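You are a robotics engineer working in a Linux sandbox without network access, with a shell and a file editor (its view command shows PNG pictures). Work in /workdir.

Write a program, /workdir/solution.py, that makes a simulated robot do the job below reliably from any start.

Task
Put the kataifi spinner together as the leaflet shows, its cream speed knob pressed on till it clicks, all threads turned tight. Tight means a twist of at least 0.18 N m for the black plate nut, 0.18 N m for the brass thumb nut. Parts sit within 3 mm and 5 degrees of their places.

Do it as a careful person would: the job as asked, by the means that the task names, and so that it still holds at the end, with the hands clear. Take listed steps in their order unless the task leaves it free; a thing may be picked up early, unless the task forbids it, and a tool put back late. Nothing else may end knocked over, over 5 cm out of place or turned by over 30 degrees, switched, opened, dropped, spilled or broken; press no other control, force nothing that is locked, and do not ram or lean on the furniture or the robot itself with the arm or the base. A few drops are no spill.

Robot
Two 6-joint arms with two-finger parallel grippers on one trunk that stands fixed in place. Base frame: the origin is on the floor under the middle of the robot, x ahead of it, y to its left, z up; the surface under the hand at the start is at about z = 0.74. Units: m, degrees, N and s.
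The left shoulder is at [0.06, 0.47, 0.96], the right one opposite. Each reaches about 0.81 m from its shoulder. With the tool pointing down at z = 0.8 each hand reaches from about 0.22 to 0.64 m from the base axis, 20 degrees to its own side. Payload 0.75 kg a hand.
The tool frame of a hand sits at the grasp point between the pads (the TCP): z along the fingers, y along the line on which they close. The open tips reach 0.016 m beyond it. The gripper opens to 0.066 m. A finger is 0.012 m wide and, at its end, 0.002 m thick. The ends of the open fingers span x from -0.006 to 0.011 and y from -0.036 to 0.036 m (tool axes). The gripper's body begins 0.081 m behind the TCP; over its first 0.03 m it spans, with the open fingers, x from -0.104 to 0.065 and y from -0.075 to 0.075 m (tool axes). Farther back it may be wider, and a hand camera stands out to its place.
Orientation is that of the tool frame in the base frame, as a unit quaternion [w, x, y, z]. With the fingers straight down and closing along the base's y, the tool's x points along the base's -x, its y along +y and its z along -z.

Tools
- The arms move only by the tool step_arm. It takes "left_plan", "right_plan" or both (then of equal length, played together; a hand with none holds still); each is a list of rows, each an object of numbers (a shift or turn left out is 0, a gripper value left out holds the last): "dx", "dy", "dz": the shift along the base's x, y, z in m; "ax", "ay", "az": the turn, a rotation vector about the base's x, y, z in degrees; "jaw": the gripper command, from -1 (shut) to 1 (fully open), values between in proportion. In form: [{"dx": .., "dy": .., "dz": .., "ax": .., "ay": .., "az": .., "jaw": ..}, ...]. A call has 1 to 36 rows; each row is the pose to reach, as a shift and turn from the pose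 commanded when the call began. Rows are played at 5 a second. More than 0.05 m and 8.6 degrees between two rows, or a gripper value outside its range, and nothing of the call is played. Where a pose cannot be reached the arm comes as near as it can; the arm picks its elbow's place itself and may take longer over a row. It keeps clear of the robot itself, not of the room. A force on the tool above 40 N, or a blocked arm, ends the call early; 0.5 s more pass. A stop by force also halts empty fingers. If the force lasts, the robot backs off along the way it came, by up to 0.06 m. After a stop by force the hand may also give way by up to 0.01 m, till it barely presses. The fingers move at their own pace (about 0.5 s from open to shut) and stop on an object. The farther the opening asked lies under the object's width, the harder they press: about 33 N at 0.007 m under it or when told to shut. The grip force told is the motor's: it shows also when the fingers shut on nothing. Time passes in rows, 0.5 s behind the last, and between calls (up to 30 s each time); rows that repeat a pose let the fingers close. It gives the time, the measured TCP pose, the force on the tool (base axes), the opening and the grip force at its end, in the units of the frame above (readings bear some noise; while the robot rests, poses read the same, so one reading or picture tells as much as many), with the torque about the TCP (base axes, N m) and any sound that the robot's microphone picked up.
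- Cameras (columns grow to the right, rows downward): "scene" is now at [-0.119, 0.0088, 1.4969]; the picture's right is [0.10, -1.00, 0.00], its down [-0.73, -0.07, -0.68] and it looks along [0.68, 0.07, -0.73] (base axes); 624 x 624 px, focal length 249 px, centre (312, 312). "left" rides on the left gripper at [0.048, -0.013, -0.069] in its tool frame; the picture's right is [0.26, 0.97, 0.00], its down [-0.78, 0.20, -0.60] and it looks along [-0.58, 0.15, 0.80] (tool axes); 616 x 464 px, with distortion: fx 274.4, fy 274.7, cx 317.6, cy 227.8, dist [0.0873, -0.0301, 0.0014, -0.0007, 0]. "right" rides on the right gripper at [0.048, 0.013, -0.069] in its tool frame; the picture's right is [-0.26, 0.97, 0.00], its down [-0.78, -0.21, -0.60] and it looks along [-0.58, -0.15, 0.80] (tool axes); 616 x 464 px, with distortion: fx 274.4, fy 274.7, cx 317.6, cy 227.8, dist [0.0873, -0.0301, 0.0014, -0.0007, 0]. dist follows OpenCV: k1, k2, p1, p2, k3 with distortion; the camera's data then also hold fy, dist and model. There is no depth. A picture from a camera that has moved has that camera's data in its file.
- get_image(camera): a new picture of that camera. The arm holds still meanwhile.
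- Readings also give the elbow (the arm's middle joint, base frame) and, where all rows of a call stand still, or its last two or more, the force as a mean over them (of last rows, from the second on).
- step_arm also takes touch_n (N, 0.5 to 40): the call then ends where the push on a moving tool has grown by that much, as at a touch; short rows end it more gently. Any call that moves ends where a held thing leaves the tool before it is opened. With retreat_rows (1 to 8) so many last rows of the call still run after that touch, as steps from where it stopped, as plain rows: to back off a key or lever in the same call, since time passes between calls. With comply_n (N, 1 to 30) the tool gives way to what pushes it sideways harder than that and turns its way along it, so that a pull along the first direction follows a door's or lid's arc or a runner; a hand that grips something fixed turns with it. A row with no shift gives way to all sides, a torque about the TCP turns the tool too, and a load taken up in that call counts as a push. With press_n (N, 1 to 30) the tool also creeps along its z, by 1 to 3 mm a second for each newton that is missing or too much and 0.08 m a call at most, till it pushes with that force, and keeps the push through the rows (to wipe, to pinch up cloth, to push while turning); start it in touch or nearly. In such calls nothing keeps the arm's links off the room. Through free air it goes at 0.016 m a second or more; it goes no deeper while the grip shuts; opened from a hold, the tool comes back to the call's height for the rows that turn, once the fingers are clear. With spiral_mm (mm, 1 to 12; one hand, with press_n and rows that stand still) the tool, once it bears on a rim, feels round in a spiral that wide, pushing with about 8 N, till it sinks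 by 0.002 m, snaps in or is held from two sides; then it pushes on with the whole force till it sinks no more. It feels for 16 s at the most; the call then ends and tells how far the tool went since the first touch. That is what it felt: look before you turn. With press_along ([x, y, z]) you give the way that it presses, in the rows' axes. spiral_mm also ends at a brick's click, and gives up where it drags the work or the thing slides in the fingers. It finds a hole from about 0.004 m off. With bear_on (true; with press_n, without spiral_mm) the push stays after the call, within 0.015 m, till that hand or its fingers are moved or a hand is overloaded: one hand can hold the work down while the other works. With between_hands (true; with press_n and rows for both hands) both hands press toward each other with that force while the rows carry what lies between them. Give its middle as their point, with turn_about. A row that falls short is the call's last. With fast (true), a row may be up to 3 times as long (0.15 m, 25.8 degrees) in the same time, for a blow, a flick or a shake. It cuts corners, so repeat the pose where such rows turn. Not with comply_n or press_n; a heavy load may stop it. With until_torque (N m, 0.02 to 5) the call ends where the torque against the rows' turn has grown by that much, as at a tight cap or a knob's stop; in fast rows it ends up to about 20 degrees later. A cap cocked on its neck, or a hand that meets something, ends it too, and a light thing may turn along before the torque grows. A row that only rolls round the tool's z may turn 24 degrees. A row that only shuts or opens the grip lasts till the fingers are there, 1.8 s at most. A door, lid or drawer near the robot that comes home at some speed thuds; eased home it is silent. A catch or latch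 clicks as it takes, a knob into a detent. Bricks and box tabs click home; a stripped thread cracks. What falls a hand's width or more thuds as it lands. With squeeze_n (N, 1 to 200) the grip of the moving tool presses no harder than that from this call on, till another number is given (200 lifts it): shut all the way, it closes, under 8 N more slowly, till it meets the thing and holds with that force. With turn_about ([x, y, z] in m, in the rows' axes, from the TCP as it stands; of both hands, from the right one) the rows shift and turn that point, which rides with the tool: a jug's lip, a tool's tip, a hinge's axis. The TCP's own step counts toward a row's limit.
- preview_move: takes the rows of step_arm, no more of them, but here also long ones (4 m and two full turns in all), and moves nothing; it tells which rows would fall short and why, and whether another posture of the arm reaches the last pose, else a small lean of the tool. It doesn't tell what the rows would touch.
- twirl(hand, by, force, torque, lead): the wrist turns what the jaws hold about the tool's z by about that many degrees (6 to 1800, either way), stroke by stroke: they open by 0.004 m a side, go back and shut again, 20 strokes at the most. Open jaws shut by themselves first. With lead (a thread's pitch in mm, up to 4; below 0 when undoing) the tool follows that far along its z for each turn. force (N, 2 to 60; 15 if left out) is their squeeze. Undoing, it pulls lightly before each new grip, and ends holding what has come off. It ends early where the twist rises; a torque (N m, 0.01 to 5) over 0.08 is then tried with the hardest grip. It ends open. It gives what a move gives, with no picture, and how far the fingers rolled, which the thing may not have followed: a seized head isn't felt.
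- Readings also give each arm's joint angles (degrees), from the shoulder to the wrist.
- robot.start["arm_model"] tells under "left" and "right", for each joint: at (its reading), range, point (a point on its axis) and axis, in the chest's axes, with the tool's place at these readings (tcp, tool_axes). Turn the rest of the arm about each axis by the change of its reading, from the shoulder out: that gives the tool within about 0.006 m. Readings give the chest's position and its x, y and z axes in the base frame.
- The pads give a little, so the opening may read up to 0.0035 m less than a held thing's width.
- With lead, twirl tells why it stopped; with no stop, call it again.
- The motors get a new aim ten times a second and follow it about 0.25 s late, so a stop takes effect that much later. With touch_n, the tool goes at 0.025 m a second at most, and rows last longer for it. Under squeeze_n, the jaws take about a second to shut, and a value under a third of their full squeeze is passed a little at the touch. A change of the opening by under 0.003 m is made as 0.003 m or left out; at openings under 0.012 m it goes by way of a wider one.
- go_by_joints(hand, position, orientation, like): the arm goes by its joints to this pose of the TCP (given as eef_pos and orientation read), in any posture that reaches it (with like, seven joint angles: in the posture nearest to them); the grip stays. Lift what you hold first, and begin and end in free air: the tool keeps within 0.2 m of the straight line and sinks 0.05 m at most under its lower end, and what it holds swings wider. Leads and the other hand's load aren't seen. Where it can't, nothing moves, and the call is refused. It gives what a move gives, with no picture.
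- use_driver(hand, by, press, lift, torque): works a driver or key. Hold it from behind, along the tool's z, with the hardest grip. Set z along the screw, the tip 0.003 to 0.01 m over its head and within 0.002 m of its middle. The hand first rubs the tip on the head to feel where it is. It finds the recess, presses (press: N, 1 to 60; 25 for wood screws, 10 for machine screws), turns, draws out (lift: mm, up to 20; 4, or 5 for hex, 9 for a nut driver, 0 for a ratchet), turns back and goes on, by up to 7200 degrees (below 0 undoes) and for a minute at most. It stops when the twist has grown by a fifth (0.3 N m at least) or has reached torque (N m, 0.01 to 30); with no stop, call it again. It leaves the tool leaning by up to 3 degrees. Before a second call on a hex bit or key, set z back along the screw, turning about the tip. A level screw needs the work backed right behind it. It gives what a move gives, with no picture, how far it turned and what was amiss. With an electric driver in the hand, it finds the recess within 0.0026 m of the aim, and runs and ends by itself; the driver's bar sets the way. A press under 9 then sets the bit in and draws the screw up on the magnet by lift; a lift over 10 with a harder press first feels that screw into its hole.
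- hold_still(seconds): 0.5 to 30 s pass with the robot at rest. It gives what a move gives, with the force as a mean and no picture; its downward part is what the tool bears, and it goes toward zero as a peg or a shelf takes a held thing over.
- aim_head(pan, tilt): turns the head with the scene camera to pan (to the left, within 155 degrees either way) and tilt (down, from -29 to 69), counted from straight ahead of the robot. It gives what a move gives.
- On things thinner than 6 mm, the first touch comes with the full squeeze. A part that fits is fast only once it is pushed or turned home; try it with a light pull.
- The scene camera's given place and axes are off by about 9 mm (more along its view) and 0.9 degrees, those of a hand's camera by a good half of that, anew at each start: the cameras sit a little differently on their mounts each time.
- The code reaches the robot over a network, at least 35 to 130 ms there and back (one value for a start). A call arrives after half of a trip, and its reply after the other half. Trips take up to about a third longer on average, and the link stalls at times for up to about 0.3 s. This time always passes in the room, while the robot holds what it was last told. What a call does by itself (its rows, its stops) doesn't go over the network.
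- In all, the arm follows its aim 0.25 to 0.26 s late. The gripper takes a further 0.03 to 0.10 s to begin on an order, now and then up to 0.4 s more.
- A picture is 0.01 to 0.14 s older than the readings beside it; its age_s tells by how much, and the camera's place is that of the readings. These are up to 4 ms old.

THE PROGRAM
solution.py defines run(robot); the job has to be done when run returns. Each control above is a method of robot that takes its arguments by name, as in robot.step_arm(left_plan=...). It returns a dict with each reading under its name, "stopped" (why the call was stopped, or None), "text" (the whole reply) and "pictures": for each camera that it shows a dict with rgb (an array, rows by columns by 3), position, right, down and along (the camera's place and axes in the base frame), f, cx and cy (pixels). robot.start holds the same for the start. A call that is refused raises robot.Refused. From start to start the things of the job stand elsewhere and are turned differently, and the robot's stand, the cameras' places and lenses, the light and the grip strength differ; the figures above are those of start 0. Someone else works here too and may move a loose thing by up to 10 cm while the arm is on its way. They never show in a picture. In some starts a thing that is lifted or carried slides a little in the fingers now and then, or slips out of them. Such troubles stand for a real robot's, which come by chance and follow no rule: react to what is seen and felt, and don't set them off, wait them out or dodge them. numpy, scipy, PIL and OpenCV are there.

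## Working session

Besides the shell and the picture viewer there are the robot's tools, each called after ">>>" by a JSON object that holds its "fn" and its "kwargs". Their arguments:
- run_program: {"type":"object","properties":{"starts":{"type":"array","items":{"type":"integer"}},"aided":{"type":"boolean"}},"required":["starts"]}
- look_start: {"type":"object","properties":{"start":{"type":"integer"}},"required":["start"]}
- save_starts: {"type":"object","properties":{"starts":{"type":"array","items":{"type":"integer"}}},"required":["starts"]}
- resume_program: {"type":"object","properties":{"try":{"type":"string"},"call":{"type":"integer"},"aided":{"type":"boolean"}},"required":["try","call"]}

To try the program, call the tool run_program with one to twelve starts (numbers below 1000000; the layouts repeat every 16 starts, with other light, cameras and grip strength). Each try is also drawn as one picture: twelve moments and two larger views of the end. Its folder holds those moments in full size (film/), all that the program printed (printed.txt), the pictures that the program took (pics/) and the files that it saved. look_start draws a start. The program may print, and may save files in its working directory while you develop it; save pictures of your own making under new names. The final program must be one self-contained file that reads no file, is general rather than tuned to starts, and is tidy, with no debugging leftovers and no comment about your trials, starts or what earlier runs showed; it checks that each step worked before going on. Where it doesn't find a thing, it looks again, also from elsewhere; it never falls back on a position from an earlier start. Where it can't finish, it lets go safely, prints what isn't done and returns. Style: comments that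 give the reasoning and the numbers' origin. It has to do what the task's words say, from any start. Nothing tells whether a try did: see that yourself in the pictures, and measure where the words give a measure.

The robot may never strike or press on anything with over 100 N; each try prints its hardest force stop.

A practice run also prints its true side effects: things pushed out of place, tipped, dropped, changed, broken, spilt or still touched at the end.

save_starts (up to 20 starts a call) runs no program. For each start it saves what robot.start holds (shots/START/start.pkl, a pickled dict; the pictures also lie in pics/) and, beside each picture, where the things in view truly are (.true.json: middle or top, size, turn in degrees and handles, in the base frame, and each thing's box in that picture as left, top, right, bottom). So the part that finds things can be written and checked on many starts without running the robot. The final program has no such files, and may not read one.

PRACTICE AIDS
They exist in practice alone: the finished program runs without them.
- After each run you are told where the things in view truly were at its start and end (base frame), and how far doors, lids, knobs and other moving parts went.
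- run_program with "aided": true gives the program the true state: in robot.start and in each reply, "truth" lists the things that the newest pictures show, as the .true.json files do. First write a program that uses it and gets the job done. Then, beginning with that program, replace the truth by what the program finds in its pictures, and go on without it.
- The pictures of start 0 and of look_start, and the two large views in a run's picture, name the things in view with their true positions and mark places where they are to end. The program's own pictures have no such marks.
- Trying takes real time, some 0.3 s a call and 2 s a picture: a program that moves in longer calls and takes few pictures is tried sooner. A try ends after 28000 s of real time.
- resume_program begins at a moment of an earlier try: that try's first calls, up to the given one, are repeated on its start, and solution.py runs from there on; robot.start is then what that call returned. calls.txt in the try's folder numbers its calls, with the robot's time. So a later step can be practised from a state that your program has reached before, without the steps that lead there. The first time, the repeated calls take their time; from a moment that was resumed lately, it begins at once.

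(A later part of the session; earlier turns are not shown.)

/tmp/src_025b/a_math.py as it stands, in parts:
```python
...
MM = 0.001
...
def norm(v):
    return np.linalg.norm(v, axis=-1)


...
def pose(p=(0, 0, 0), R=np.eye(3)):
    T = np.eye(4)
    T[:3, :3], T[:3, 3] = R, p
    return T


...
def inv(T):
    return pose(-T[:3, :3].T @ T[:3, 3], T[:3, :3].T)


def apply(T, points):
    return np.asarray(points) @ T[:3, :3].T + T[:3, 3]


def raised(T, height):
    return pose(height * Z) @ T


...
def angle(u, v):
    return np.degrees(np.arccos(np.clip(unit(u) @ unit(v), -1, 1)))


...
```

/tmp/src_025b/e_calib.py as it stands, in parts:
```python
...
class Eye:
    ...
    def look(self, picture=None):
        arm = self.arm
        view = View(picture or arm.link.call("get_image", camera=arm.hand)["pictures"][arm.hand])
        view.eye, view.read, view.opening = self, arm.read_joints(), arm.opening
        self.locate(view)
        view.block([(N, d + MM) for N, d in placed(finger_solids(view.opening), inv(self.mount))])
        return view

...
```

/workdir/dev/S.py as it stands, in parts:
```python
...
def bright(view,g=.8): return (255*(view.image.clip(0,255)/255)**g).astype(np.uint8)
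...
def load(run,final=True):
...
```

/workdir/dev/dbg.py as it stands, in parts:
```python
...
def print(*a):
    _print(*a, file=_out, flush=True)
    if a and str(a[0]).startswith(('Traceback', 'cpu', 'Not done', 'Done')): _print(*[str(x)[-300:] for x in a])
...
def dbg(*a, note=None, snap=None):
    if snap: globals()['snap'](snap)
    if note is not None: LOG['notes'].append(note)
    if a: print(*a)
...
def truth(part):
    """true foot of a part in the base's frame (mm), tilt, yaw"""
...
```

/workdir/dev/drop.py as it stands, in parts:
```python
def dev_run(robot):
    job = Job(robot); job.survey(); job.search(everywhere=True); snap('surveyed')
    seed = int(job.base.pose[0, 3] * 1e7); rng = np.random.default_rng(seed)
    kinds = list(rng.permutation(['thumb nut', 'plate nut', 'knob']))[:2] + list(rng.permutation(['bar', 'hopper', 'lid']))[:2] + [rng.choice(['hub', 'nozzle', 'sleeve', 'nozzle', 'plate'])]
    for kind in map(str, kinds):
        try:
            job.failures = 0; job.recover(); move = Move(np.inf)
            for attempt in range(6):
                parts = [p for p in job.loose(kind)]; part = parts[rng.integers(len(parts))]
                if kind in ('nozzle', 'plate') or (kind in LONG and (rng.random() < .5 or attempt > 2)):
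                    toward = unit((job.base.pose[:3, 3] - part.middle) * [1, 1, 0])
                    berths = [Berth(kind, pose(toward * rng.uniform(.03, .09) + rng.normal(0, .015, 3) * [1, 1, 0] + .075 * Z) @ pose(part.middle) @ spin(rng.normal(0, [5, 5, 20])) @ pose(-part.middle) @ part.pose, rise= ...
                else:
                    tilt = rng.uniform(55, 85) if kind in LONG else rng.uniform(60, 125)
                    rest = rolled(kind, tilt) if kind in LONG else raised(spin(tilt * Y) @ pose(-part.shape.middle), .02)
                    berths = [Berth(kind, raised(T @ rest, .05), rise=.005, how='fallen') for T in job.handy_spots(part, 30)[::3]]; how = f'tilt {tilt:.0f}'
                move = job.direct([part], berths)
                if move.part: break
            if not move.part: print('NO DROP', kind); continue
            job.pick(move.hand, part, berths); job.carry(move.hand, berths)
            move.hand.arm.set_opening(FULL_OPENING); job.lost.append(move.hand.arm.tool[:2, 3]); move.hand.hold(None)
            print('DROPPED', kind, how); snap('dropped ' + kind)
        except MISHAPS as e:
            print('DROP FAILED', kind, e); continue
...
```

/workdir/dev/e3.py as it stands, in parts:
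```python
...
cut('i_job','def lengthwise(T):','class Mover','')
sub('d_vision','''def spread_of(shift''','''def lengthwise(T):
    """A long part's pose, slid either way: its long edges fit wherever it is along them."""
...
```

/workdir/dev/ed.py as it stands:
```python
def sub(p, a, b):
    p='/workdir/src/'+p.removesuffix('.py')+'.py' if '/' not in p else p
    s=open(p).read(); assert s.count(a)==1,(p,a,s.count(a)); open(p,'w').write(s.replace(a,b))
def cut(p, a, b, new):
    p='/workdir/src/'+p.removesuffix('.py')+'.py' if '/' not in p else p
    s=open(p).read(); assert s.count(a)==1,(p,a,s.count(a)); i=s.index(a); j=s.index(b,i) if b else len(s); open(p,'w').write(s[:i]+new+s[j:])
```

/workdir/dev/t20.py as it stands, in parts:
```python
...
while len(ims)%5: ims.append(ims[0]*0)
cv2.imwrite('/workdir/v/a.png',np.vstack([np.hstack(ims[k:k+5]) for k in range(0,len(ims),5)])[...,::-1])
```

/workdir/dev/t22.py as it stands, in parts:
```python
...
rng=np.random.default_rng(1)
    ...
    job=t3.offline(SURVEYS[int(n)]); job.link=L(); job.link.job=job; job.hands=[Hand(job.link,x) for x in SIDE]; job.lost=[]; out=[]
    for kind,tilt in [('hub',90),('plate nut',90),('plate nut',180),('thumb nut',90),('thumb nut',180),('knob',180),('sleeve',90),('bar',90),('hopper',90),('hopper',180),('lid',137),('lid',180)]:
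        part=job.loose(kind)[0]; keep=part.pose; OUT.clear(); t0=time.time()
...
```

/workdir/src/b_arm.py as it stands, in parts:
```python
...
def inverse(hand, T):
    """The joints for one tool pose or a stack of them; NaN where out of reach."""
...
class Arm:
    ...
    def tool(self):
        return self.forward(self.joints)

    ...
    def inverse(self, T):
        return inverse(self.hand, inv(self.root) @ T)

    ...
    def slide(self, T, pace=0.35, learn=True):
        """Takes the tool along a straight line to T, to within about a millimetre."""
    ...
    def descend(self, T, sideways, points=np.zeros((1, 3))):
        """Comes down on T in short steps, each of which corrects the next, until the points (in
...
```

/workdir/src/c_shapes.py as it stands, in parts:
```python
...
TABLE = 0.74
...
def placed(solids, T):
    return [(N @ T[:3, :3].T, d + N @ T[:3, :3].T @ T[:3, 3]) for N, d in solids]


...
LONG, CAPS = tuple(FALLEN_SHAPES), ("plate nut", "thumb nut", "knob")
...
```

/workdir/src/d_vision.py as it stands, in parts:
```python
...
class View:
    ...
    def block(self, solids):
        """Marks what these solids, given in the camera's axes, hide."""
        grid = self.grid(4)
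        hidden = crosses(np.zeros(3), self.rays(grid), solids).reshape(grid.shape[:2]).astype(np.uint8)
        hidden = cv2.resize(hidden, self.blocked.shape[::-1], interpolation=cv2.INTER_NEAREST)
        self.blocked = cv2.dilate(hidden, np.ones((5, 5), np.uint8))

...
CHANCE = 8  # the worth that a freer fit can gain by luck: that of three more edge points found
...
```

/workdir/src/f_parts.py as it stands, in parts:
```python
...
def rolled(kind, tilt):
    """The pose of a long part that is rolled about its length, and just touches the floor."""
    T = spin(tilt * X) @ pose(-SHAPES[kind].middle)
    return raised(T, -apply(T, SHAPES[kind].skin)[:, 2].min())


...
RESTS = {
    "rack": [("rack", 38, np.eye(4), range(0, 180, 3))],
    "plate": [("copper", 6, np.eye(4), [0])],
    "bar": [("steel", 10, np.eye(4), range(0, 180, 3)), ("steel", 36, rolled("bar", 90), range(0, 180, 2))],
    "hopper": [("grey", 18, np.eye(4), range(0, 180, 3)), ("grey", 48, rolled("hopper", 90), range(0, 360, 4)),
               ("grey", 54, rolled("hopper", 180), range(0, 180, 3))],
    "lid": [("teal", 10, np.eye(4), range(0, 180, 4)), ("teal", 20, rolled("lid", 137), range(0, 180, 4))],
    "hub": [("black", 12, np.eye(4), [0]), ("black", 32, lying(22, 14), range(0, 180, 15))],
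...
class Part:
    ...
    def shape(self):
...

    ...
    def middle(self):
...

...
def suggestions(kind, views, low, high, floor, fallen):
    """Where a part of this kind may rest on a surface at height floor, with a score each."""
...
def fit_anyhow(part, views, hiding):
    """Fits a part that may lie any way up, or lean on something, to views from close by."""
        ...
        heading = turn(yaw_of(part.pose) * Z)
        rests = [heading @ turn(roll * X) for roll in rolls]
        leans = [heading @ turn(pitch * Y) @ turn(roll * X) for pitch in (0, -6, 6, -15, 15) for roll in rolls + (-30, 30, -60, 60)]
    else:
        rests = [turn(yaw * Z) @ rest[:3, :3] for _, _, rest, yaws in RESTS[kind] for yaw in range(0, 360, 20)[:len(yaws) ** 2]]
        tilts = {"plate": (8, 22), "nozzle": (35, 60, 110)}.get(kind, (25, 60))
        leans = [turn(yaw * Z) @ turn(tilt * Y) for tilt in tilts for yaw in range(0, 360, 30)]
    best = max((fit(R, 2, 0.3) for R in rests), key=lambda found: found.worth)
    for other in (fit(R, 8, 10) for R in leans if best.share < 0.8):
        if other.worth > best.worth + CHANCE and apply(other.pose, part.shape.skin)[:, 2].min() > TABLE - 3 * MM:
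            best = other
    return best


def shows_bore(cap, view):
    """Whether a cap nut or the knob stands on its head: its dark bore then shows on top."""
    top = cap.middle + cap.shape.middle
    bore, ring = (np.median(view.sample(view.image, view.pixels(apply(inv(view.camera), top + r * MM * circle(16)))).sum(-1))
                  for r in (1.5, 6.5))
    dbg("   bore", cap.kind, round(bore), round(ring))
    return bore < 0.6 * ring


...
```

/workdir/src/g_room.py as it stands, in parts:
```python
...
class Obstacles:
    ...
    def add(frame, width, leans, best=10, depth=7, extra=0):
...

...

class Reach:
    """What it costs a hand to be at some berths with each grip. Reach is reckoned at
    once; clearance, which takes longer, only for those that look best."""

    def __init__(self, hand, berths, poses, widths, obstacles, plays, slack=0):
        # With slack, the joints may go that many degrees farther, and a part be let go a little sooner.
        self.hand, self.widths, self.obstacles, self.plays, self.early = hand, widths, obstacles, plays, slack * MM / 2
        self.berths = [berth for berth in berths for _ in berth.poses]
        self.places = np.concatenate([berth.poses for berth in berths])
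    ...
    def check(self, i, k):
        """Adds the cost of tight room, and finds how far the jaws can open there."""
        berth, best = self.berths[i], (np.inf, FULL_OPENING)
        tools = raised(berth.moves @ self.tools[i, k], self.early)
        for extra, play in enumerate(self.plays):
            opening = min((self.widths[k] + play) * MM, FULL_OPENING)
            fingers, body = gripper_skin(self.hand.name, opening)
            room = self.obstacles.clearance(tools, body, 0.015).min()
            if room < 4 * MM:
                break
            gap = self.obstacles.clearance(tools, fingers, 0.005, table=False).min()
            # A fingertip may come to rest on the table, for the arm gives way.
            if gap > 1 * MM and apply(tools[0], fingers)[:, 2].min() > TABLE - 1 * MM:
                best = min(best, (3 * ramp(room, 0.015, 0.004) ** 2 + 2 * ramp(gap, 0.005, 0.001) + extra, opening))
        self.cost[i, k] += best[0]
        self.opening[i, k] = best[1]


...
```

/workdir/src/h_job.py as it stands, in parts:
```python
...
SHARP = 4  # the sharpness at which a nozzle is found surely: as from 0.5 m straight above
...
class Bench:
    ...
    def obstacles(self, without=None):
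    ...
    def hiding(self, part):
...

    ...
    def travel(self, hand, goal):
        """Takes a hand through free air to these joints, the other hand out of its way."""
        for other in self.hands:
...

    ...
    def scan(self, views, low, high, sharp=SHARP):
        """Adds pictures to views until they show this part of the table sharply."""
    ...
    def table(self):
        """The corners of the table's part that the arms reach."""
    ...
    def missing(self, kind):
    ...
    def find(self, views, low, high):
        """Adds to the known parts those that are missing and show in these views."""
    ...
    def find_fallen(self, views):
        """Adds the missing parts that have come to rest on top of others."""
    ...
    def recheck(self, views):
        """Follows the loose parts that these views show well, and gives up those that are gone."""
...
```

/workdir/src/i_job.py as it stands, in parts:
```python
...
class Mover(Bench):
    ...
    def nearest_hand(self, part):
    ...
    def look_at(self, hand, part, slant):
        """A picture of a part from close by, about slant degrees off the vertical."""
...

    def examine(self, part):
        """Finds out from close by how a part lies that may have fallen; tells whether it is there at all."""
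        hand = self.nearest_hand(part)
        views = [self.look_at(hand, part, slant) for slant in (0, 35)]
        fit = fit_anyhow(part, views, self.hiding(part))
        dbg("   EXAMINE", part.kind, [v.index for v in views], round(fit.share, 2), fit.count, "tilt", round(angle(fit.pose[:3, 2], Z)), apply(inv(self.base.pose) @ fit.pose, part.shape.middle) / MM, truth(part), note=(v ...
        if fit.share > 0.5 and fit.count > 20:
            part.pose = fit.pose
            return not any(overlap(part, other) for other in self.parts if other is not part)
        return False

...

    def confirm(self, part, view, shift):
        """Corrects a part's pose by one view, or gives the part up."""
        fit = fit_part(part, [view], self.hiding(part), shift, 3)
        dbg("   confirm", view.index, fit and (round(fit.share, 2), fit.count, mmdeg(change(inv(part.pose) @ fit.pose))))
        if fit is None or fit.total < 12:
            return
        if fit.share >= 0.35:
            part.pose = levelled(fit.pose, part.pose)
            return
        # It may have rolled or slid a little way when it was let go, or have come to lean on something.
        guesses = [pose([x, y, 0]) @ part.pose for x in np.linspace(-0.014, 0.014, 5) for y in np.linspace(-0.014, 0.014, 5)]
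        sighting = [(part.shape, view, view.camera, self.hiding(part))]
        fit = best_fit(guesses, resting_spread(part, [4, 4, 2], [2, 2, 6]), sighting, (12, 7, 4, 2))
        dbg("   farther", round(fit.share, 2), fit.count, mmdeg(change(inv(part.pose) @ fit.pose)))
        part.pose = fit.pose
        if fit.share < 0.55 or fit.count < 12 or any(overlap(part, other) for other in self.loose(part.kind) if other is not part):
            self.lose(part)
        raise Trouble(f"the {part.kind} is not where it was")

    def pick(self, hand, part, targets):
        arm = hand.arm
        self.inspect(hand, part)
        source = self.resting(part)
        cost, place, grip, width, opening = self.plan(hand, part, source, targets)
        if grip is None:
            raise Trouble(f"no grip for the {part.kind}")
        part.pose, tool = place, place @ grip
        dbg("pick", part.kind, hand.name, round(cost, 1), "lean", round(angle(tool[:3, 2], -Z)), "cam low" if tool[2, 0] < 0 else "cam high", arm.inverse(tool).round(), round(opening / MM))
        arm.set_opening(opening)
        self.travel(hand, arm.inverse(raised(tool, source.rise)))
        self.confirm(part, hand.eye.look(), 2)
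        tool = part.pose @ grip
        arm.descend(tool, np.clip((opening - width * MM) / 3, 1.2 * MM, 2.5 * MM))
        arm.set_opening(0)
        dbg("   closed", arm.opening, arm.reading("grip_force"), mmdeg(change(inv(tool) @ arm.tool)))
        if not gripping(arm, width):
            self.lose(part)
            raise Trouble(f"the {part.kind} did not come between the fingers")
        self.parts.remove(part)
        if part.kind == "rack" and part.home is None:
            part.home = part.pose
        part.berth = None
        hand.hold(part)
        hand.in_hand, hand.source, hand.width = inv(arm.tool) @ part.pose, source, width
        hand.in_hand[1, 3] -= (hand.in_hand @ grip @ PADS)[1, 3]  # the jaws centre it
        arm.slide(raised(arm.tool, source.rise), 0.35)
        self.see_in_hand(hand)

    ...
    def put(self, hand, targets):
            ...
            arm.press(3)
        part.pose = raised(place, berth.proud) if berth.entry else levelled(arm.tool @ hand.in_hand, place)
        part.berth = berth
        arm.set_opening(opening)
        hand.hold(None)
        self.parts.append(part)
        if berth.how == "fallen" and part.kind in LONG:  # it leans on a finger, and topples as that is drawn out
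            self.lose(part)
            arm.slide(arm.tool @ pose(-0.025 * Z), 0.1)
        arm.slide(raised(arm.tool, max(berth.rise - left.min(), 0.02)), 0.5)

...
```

```bash
cd /workdir; grep -A14 "DROPPED knob" runs/026_start10/dbg.txt | cut -c1-130 | head -8; grep -B6 "lid did not come" runs/026_start2/dbg.txt | cut -c1-140 | head -8; grep -B3 "LOST knob" runs/026_start2/dbg.txt | cut -c1-120 | head -12; cd dev; python - <<'E'
from S import *
L=load('026_start10'); ims=[]
for i in (50,52,53,54,56,58):
    v=L['view'](i); im=bright(v).copy(); cv2.putText(im,str(i),(5,25),0,.8,(255,255,0),2); ims.append(cv2.resize(im,None,fx=.55,fy=.55,interpolation=cv2.INTER_AREA))
cv2.imwrite('/workdir/v/a.png',np.vstack([np.hstack(ims[:3]),np.hstack(ims[3:])])[...,::-1])
seen=set()
for k,c in enumerate(L['calls']):
    for o in c[2].get('truth') or []:
        if 'knob' in o['name'] and tuple(o['centre']) not in seen: seen.add(tuple(o['centre'])); print(k,o['centre'],o['tilt'])
E
```

```text
DROPPED knob tilt 103
== dropped knob call 213 t 314.9 view 56
   >> 214 315.7 go_by_joints heard: thud
search ['knob'] [ 0.24 -0.48] [ 0.45 -0.2 ] 8
   hunch knob 0.66 [ 0.38 -0.54  0.8 ]
   EXAMINE knob [61, 62] 0.14 9 tilt 90 [ 539.92 -154.24   64.81] T?
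   hunch knob 0.61 [ 0.49 -0.54  0.8 ]
   EXAMINE knob [63, 64] 0.29 19 tilt 53 [547.45 -44.61  73.52] T?
   confirm 130 (0.93, 52, array([ 0.3,  0.8,  0.7, -0. ,  0. , -0.1]))
pick lid right 3.1 lean 45 cam high [  9.  34. 110.  80.  37. -36.] 18
   confirm 131 (0.44, 14, array([ 0.5,  0.8, -0.7, -0. , -1.2, -1.2]))
   closed 0.0 26.0 [-0.9 -1.7  0.6  0.6 -0.1  0.1]
   LOST lid [ 0.5  -0.26  0.76]
== trouble call 524 t 746.5 view 132
TROUBLE the lid did not come between the fingers 
--
== dropped thumb nut call 381 t 569.8 view 95
search ['thumb nut'] [ 0.22 -0.46] [ 0.45 -0.18] 8
   recheck [96, 97, 98] knob 0.011494252873563218 87
   LOST knob [ 0.37 -0.28  0.75]
--
== dropped lid call 460 t 668.5 view 113
search ['lid'] [ 0.38 -0.37] [ 0.66 -0.09] 8
   recheck [114, 115, 116, 117, 118, 119, 120, 121, 122, 123, 124] knob 0.09183673469387756 98
   LOST knob [ 0.41 -0.24  0.75]
```

View /workdir/v/a.png

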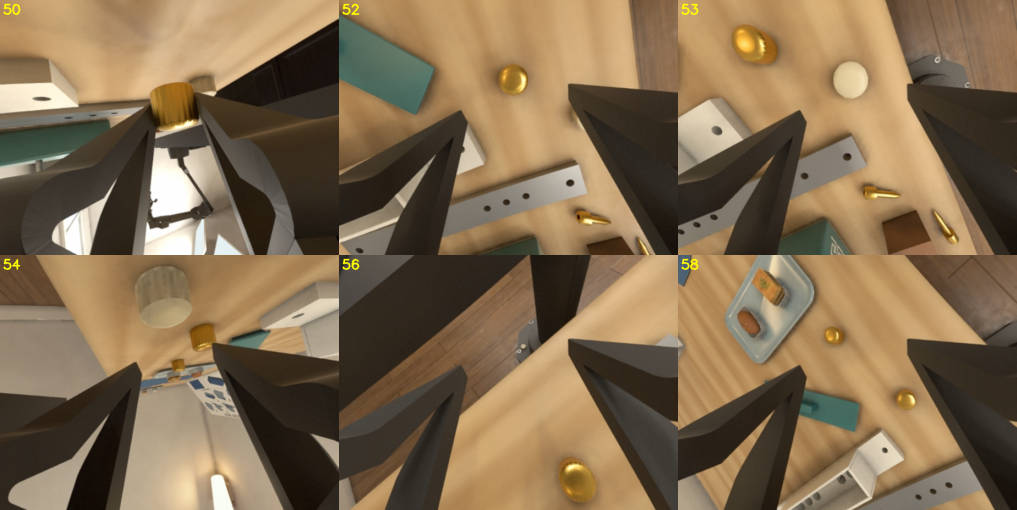

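```bash
cd /workdir/dev; export OMP_NUM_THREADS=1; cat > e6.py <<'E'
from ed import *
cut('i_job','    def examine(self','    def confirm','''    def examine(self, part, least):
        """Finds out from close by how a part lies that may have fallen; gives it up unless least of its edges fit."""
        hand, views = self.nearest_hand(part), []
        with contextlib.suppress(Trouble):
            for slant in (0, 35):
                views.append(self.look_at(hand, part, slant))
        fit = fit_anyhow(part, views, self.hiding(part)) if views else None
        dbg("   EXAMINE", part.kind, [v.index for v in views], fit and (round(fit.share, 2), fit.count, "tilt", round(angle(fit.pose[:3, 2], Z)), apply(inv(self.base.pose) @ fit.pose, part.shape.middle) / MM), truth(part), note=fit and (views[-1].index, part.kind, inv(views[-1].tool) @ part.pose, inv(views[-1].tool) @ fit.pose))
        if fit is None or fit.share < least:
            self.parts.remove(part)
        elif fit.share > 0.5:
            part.pose = fit.pose

    def follow_hunches(self, views):
        """A part that leans on something fits no pose of rest, so unexplained patches of its colour get a closer look."""
        for view in views:
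            view.block(placed(self.obstacles().solids, inv(view.camera)))
        for kind in [kind for kind in RESTS if self.missing(kind) > 0]:
            hunches = [(score - min((norm(part.middle[:2] - p) for p in self.lost), default=0), part) for floor in (0, 0.02, 0.05)
                       for score, part in suggestions(kind, views, *self.table(), TABLE + floor, True)]
            tried = []
            for score, part in sorted(hunches, key=lambda pair: -pair[0]):
                if self.missing(kind) > 0 and len(tried) < 3 and all(norm((part.middle - p)[:2]) > 0.04 for p in tried):
                    dbg("   hunch", kind, round(score, 2), part.middle)
                    tried.append(part.middle)
                    self.parts.append(part)
                    self.examine(part, 0.6)

    def search(self, everywhere=False):
        """Looks for what is missing: around where it was, and if need be all over, at last from nearer."""
        low, high = self.table()
        areas = [(np.clip(p - 0.14, low, high - 0.1), np.clip(p + 0.14, low + 0.1, high), 2 * SHARP) for p in self.lost]
        seen = []
        for low, high, sharp in areas + [(low, high, SHARP)] + [(low, high, 2 * SHARP)] * everywhere:
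            if any(self.missing(kind) > 0 for kind in RESTS):
                dbg("search", [kind for kind in RESTS if self.missing(kind) > 0], low, high, sharp)
                views = []
                self.scan(views, low, high, sharp)
                if views:
                    self.recheck(views)
                    known = len(self.parts)
                    self.find(views, low, high)
                    self.find_fallen(views)
                    for part in self.parts[known:]:
                        if part.kind != "rack" and (part.kind != "nozzle" or part.pose[2, 2] < 0.7):
                            self.examine(part, 0.3)
                seen += views
        if seen and any(self.missing(kind) > 0 for kind in RESTS):
            self.follow_hunches(seen)
        self.lost = []

''')
sub('d_vision','self.blocked = cv2.dilate(hidden','self.blocked |= cv2.dilate(hidden')
sub('f_parts','rolled("lid", 137), range(0, 180, 4))]','rolled("lid", 137), range(0, 360, 4)),\n            ("teal", 26, rolled("lid", 180), range(0, 180, 4))]')
cut('f_parts','''    for other in (fit(R, 8, 10)''','def shows_bore','''    for other in (fit(R, 8, 10) for R in leans if best.share < 0.8):
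        # Two views disagree by a millimetre, which a free fit makes up for by tilting a small part.
        tilted = kind in LONG + ("plate",) or min(abs(angle(other.pose[:3, 2], Z) - angle(R[:, 2], Z)) for R in rests) > 12
        if tilted and other.worth > best.worth + CHANCE and apply(other.pose, part.shape.skin)[:, 2].min() > TABLE - 3 * MM:
            best = other
    return best


''')
sub('g_room','''class Reach:''','''def standoff(tool):
    """Where the hand comes down, and goes up: with one finger under the other, that is a little way back."""
    return tool @ pose(-0.025 * Z * (abs(tool[2, 1]) > 0.35))


class Reach:''')
sub('g_room','''        tools = raised(berth.moves @ self.tools[i, k], self.early)
''','''        tools = raised(np.r_[berth.moves[:1] @ self.tools[i, k], berth.moves @ standoff(self.tools[i, k])], self.early)
''')
sub('i_job','''        self.travel(hand, arm.inverse(raised(tool, source.rise)))''','''        self.travel(hand, arm.inverse(raised(standoff(tool), source.rise)))''')
sub('i_job','''        arm.descend(tool, np.clip((opening - width * MM) / 3, 1.2 * MM, 2.5 * MM))
''','''        arm.descend(standoff(tool), np.clip((opening - width * MM) / 3, 1.2 * MM, 2.5 * MM))
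        if not np.allclose(standoff(tool), tool):
            arm.slide(tool, 0.1)
''')
sub('i_job','arm.slide(arm.tool @ pose(-0.025 * Z), 0.1)','arm.slide(standoff(arm.tool), 0.1)')
E
python e6.py; grep -n "block(" ../src/e_calib.py; python - <<'E'
s=open('drop.py').read()
a=s.index("    kinds = list("); b=s.index("    for kind in map")
s=s[:a]+"    kinds = ['hopper', 'lid', 'bar', 'hopper', 'bar', 'lid']\n"+s[b:]
s=s.replace("for kind in map(str, kinds):","for n, kind in enumerate(kinds):")
s=s.replace("(kind in LONG and (rng.random() < .5 or attempt > 2))","(n > 2 or attempt > 3)").replace("rng.uniform(55, 85)","rng.uniform(84, 90)").replace("raised(T @ rest, .05)","raised(T @ rest, .058 + .003 * attempt)")
s=s.replace("toward * rng.uniform(.03, .09) + rng.normal(0, .015, 3) * [1, 1, 0] + .075 * Z","toward * (norm((job.base.pose[:3, 3] - part.middle)[:2]) - rng.uniform(.17, .24)) + rng.normal(0, .015, 3) * [1, 1, 0] + (TABLE + .09 - part.middle[2]) * Z").replace("[5, 5, 20]","[5, 5, 40]")
open('drop.py','w').write(s)
E
./build.sh dev/dbg.py dev/drop.py; timeout 300 python - <<'E'
import sys; sys.argv=['x','7']
src=open('t22.py').read().replace("[('hub',90),('plate nut',90),('plate nut',180),('thumb nut',90),('thumb nut',180),('knob',180),('sleeve',90),","[")
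exec(src)
E
```

```text
35:        view.block([(N, d + MM) for N, d in placed(finger_solids(view.opening), inv(self.mount))])
7 bar90:thR <found no way to move the bar>!!(18s)
7 hopper90:hoR(7s)
7 hopper180:hoR hoR(11s)
7 lid137:liR(4s)
7 lid180:liR <found no way to move the lid>!!(10s)
```

```bash
cd /workdir; ls; wc -l src/*.py
```

```text
dev
pics
runs
shots
solution.py
src
start0
v
    89 src/a_math.py
   272 src/b_arm.py
   256 src/c_shapes.py
   250 src/d_vision.py
   143 src/e_calib.py
   240 src/f_parts.py
   289 src/g_room.py
   287 src/h_job.py
   408 src/i_job.py
   380 src/j_job.py
  2614 total
```

```bash
cd /workdir; cat src/g_room.py
```

```text
# ----------------------------------------------------------------------------
# Keeping clear of things: the robot does not do that by itself.
# ----------------------------------------------------------------------------

DOWN = np.diag([-1.0, 1.0, -1.0])  # the tool pointing down, its camera toward the robot


def lean_tool(azimuth, lean):
    """The tool leaning toward azimuth, the pads' line level, the camera on the low side."""
    return turn((azimuth + 180) * Z) @ turn(-lean * Y) @ DOWN


@functools.lru_cache(64)
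def gripper_skin(hand, opening):
    """Points on the fingers and on the rest of the hand, in the tool's frame."""
    fingers = []
    for side in (-1, 1):
        blade, knuckle = finger_corners(opening, side)
        a, b = np.meshgrid(np.linspace(0, 1, 4), np.linspace(0, 1, 12) ** 1.3)
        for k in (0, 1):
            tip = blade[k] + a.reshape(-1, 1) * (blade[k + 2] - blade[k])
            root = blade[k + 4] + a.reshape(-1, 1) * (blade[k + 6] - blade[k + 4])
            fingers.append(tip + b.reshape(-1, 1) * (root - tip))
        fingers.append(knuckle)
    # The rail, the camera, the bracket opposite it and the motor, measured in the other hand's pictures.
    camera = drawn_mount(hand)[:3, 3] / MM
    body = Shape().block([-20, -76, -96], [20, 76, -74]).block(camera + [-22, -13, -21], camera + [17, 13, 1])
    body.block([-112, -22, -135], [-35, 22, -92]).drum(42, -235, -85)
    return np.concatenate(fingers), body.skin


def robot_shape():
    """The robot's deck and the arms' feet, with 10 mm to spare, as the robot wants."""
    s = Shape()
    s.skin = np.array([[x, y, z] for x in (-0.3, 0.186) for y in (-0.8, 0.8) for z in (0.6, 0.845)])
    s.solids.append(hull(s.skin))
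    for hand in SIDE:
        s.drum(105, 830, 1020, shoulder(hand)[:2] / MM)
    return s


def leaflet_shape(half):
    """The room that the leaning leaflet takes behind its foot, half mm to each side."""
    s = Shape()
    s.skin = np.array([[x, y, z] for x, z in ((0, 0), (105, 310), (260, 310), (260, 0)) for y in (-half, half)]) * MM
    s.solids.append(hull(s.skin))
    return s


LEAFLET_HALF = 205
ROBOT, LEAFLET = robot_shape(), leaflet_shape(LEAFLET_HALF + 15)


class Obstacles:
    """The table and some convex solids, each with the box that bounds it."""

    def __init__(self, things):
        self.groups = []
        for shape, T in things:
            skin = apply(T, shape.skin)
            self.groups.append((skin.min(0), skin.max(0), placed(shape.solids, T)))

    @property
    def solids(self):
        return [solid for _, _, solids in self.groups for solid in solids]

    def gaps(self, poses, points, enough=0.03):
        """For each pose, how far the points that it carries stay from the table and from each thing."""
        poses = np.reshape(poses, (-1, 4, 4))
        P = (points @ poses[:, :3, :3].transpose(0, 2, 1) + poses[:, None, :3, 3]).reshape(-1, 3)
        gaps = np.full((len(poses), 1 + len(self.groups)), float(enough))
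        gaps[:, 0] = np.minimum(P[:, 2].reshape(len(poses), -1).min(1) - TABLE, enough)
        least, most = P.min(0) - enough, P.max(0) + enough
        for k, (low, high, solids) in enumerate(self.groups, 1):
            if (low < most).all() and (high > least).all():
                near = np.flatnonzero(((P > low - enough) & (P < high + enough)).all(1))
                for N, d in solids if len(near) else ():
                    np.minimum.at(gaps[:, k], near // len(points), (P[near] @ N.T - d).max(1))
        return gaps

    def clearance(self, poses, points, enough=0.03, table=True):
        return self.gaps(poses, points, enough)[:, 0 if table else 1:].min(1)


def within_limits(q, margin=0):
    return ((q > JOINT_LOW + margin) & (q < JOINT_HIGH - margin)).all(-1)


EFFORT = np.array([1.5, 1.5, 1, 0.6, 0.7, 0.6])  # weighs the joints by how long their moves take


def plan_route(arm, goal, obstacles, points, rng):
    """The shortest clear way to goal through postures above its ends, drawn in or not."""
    start = arm.joints
    ends = np.array([arm.forward(start), arm.forward(goal)])
    at_ends = obstacles.gaps(ends, points)

    def spare(postures):
        # Rows cut corners by a centimetre, so 2 cm are kept, but near the ends only what these have.
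        poses = np.array([arm.forward(q) for q in postures])
        from_ends = norm(poses[:, None, :3, 3] - ends[:, :3, 3])[..., None]
        return (obstacles.gaps(poses, points) - np.minimum((at_ends - 0.002 + 0.25 * from_ends).min(1), 0.02)).min(1)

    @functools.cache
    def leg_spare(i, j):
        n = int(max(np.abs(nodes[i] - nodes[j]) / [1.5, 1.5, 2.5, 5, 5, 7])) + 2
        return spare(np.linspace(nodes[i], nodes[j], n)).min()

    nodes = [q + [0, -rise - 12 * tuck, 16 * tuck, 0, 0, 0]
             for q in (start, goal) for rise in (5, 10, 18, 28, 42) for tuck in (0, 1)]
    nodes += [arm.inverse(pose([-back, aside, up]) @ T) for T in ends for up in (0.03, 0.08, 0.16)
              for back, aside in ((0, 0), (0.05, 0), (0.11, 0), (0.03, 0.04), (0.03, -0.04))]
    between = start + rng.random((30, 6)) * (goal - start) + rng.normal([0, -25, 10, 0, 0, 0], 14, (30, 6))
    nodes = np.r_[nodes, between]
    nodes = nodes[((nodes > JOINT_LOW - [0, 15, 10, 5, 8, 5]) & (nodes < JOINT_HIGH + 3)).all(1)]
    nodes = np.r_[[start, goal], nodes[spare(nodes) > 0]]
    for slack in (0, 0.008):
        lengths = norm((nodes[:, None] - nodes) * EFFORT) + 5
        for _ in range(250):
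            before, way = dijkstra(lengths, indices=1, return_predecessors=True)[1], [0]
            while way[-1] not in (1, -9999):
                way.append(before[way[-1]])
            if way[-1] != 1:
                break
            blocked = next((leg for leg in zip(way, way[1:]) if leg_spare(*sorted(leg)) < -slack), None)
            if blocked is None:
                return nodes[way[1:]]
            lengths[blocked], lengths[blocked[::-1]] = np.inf, np.inf
    raise Trouble("found no clear way")


def vantages(eye, target, distances, tilts):
    """Reachable joints from which target shows in the half of the picture that the fingers leave free."""
    toward = shoulder(eye.arm.hand) - target
    azimuth = np.degrees(np.arctan2(toward[1], toward[0]))
    cameras = np.array([pose(target) @ spin((azimuth + a) * Z) @ spin(tilt * Y) @ pose(distance * Z)
                        for distance in distances for tilt in tilts
                        for a in (range(-150, 181, 30) if tilt else [0])])
    rolls = np.array([spin(roll * Z) @ spin(180 * X) @ spin(-17 * X) for roll in range(0, 360, 20)])
    tools = (cameras[:, None] @ rolls).reshape(-1, 4, 4) @ inv(eye.mount)
    q = eye.arm.inverse(tools)
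    good = within_limits(q, 4)
    return q[good], tools[good]


# ----------------------------------------------------------------------------
# Choosing a grip. The middle of the table is beyond a hand that points straight
# down, so the hand leans, and must be able to lean alike at both ends of a move.
# ----------------------------------------------------------------------------

# For each kind, in mm: its width between the pads, and the height at which their middle
# takes it, so that the tips stay 2 mm or more above whatever it stands on. Then the turn
# (degrees) after which it is the same again; for round parts, the step in which turns are tried.
HOLDS = {
    "hub": (44, 10.5, 90),
    "plate": (32.6, 16.5, 90),
    "plate nut": (29.6, 11, 10),
    "sleeve": (22, 46, 10),
    "bar": (40, 10.5, 180),
    "nozzle": (14, 41, 10),
    "hopper": (52, 45, 180),
    "thumb nut": (26.6, 13.5, 10),
    "lid": (14, 20.5, 180),
    "knob": (31.4, 12.5, 10),
    "rack": (48, 28, 360),
}
LEANS = range(-65, 71, 5)
LOADS = {"plate": 1.2, "bar": 0.65, "rack": 0.5}  # kg, as judged by the arm's sag; the rest is light


Grips = collections.namedtuple("Grips", "poses costs widths")


@functools.lru_cache
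def grips(kind, how="usual"):
    """The tool's possible poses in a part's frame, what each costs, and the part's width (mm) there."""
    width, height, period = HOLDS[kind]
    rows = []

    def add(frame, width, leans, best=10, depth=7, extra=0):
        # The pads' middle lies 2.8 mm beside the TCP, and depth short of the tips, which are 16 mm beyond it.
        pads = pose(np.array([-2.8, 0, depth - 16]) * MM)
        for lean, cost in zip(leans, ((np.abs(leans) - best) / 30) ** 2 + np.less(leans, 0) + extra):
            rows.append((frame @ pose(R=lean_tool(0, lean)) @ pads, cost, width))

    if how == "fallen" and kind in LONG:  # by any of its four sides
        sizes = {"bar": (40, 10), "hopper": (52, 56), "lid": (52, 10)}[kind]
        for k in range(4):
            side = pose(sizes[1] / 2 * MM * Z) @ spin(90 * k * X) @ pose(max(sizes[1 - k % 2] / 2 - 7, 0) * MM * Z)
            add(side, sizes[k % 2], range(-50, 51, 10), depth=5)
    elif how == "fallen":  # by its middle, from all round
        add(pose(SHAPES[kind].middle), width, range(-175, 181, 5), 90, 4)
    elif kind == "nozzle":  # taken lying and put upright, so that the lean is shared between both ends
        width, height = (7.5, 18) if how == "shank" else (width, height)
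        add(pose(height * MM * Z), width, [k * lean for k in (-1, 1) for lean in range(40, 131, 5)], 60, 3.7)
    elif kind == "lid":  # the camera cannot tell a slide along the lid from a low place, so its ends are taken then
        add(pose(height * MM * Z), width, LEANS, extra=6 * ramp(np.array(LEANS), 30, 50))
        add(pose(height * MM * Z) @ spin(90 * Z), 42, LEANS, extra=1)
    else:
        for azimuth in {90: range(0, 90, 10), 360: (0, 180)}.get(period, [0]):
            add(pose(height * MM * Z) @ spin(azimuth * Z), width, LEANS)
    return Grips(*map(np.array, zip(*rows)))


def strain(q, load=0, slack=0):
    """What a posture costs: near a straight elbow or wrist, small moves come out coarse."""
    cost = 3 * ramp(q[..., 2], 55, 30) ** 2 + 2 * ramp(q[..., 4], 35, 15) ** 2
    cost += 2 * ramp(np.minimum(q - JOINT_LOW, JOINT_HIGH - q)[..., [0, 1, 3, 5]].min(-1), 25, 0) ** 2
    cost += 8 * np.maximum(shoulder_torque(q, load) / 2 - 9, 0) ** 2  # it stalls at 20 N m
    return np.where(within_limits(q, -slack), cost, np.inf)


class Berth:
    """A place of a part, with its poses that are all alike there. The part comes straight
    down from rise above it, at entry it meets the peg or the hole that guides it, and it
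    stands proud of its place until it is turned or pressed home; how names the grips for it."""

    def __init__(self, kind, T, entry=0, rise=0, seat=None, proud=0, how="usual"):
        self.kind, self.pose, self.entry, self.seat, self.proud, self.how = kind, T, entry, seat, proud, how
        self.rise = rise or entry + 0.016 + (0 if entry else 0.014)
        turns = np.arange(0, 360, HOLDS[kind][2])
        self.costs = np.zeros(len(turns))
        lies = abs(T[2, 2]) < 0.7 and HOLDS[kind][2] <= 90
        if lies:  # beside a wall, a lying part can be taken from a little to one side
            turns = np.add.outer([0, 180], [0, -9, 9, -18, 18]).ravel() + np.degrees(np.arctan(T[2, 1] / T[2, 0]))
            self.costs = np.tile([0, 0.5, 0.5, 1.5, 1.5], 2)
        self.poses = np.array([T @ spin(a * Z) for a in turns])
        if lies and kind in ("hub", "sleeve"):  # whose two ends are alike
            self.poses = np.r_[self.poses, self.poses @ pose(2 * SHAPES[kind].middle) @ spin(180 * Y)]
            self.costs = np.tile(self.costs, 2)
        # An upright nozzle is let go of, and taken, with its head a little above its seat.
        least = 4 * MM if kind == "nozzle" and entry else 0
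        self.moves = np.array([pose(h * Z) for h in np.linspace(least, self.rise, 2 + int(self.rise / 0.02))])


def standoff(tool):
    """Where the hand comes down, and goes up: with one finger under the other, that is a little way back."""
    return tool @ pose(-0.025 * Z * (abs(tool[2, 1]) > 0.35))


class Reach:
    """What it costs a hand to be at some berths with each grip. Reach is reckoned at
    once; clearance, which takes longer, only for those that look best."""

    def __init__(self, hand, berths, poses, widths, obstacles, plays, slack=0):
        # With slack, the joints may go that many degrees farther, and a part be let go a little sooner.
        self.hand, self.widths, self.obstacles, self.plays, self.early = hand, widths, obstacles, plays, slack * MM / 2
        self.berths = [berth for berth in berths for _ in berth.poses]
        self.places = np.concatenate([berth.poses for berth in berths])
        self.tools = self.places[:, None] @ poses
        self.cost = np.concatenate([
            strain(hand.arm.inverse(berth.moves[:, None, None] @ berth.poses[:, None] @ poses),
                   LOADS.get(berth.kind, 0), slack).max(0) + berth.costs[:, None] for berth in berths])
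        body = gripper_skin(hand.name, 0)[1]
        lowest = (self.tools[..., 2, :3] @ body[ConvexHull(body).vertices].T).min(-1) + self.tools[..., 2, 3]
        self.cost[(self.tools[..., 2, 2] > 0.01) | (lowest + self.early < TABLE + 4 * MM)] = np.inf
        self.opening = np.zeros(self.cost.shape)

    def check(self, i, k):
        """Adds the cost of tight room, and finds how far the jaws can open there."""
        berth, best = self.berths[i], (np.inf, FULL_OPENING)
        tools = raised(np.r_[berth.moves[:1] @ self.tools[i, k], berth.moves @ standoff(self.tools[i, k])], self.early)
        for extra, play in enumerate(self.plays):
            opening = min((self.widths[k] + play) * MM, FULL_OPENING)
            fingers, body = gripper_skin(self.hand.name, opening)
            room = self.obstacles.clearance(tools, body, 0.015).min()
            if room < 4 * MM:
                break
            gap = self.obstacles.clearance(tools, fingers, 0.005, table=False).min()
            # A fingertip may come to rest on the table, for the arm gives way.
            if gap > 1 * MM and apply(tools[0], fingers)[:, 2].min() > TABLE - 1 * MM:
                best = min(best, (3 * ramp(room, 0.015, 0.004) ** 2 + 2 * ramp(gap, 0.005, 0.001) + extra, opening))
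        self.cost[i, k] += best[0]
        self.opening[i, k] = best[1]


def cheapest(reaches, costs, limit=np.inf):
    """The least total cost of one grip at all the reaches, the grip, and the place at each."""
    while True:
        total = costs + sum(reach.cost.min(0) for reach in reaches)
        k = total.argmin()
        if not total[k] < limit:
            return np.inf, None, None
        places = [reach.cost[:, k].argmin() for reach in reaches]
        unchecked = [(reach, i) for reach, i in zip(reaches, places) if not reach.opening[i, k]]
        if not unchecked:
            return total[k], k, places
        unchecked[0][0].check(unchecked[0][1], k)
```

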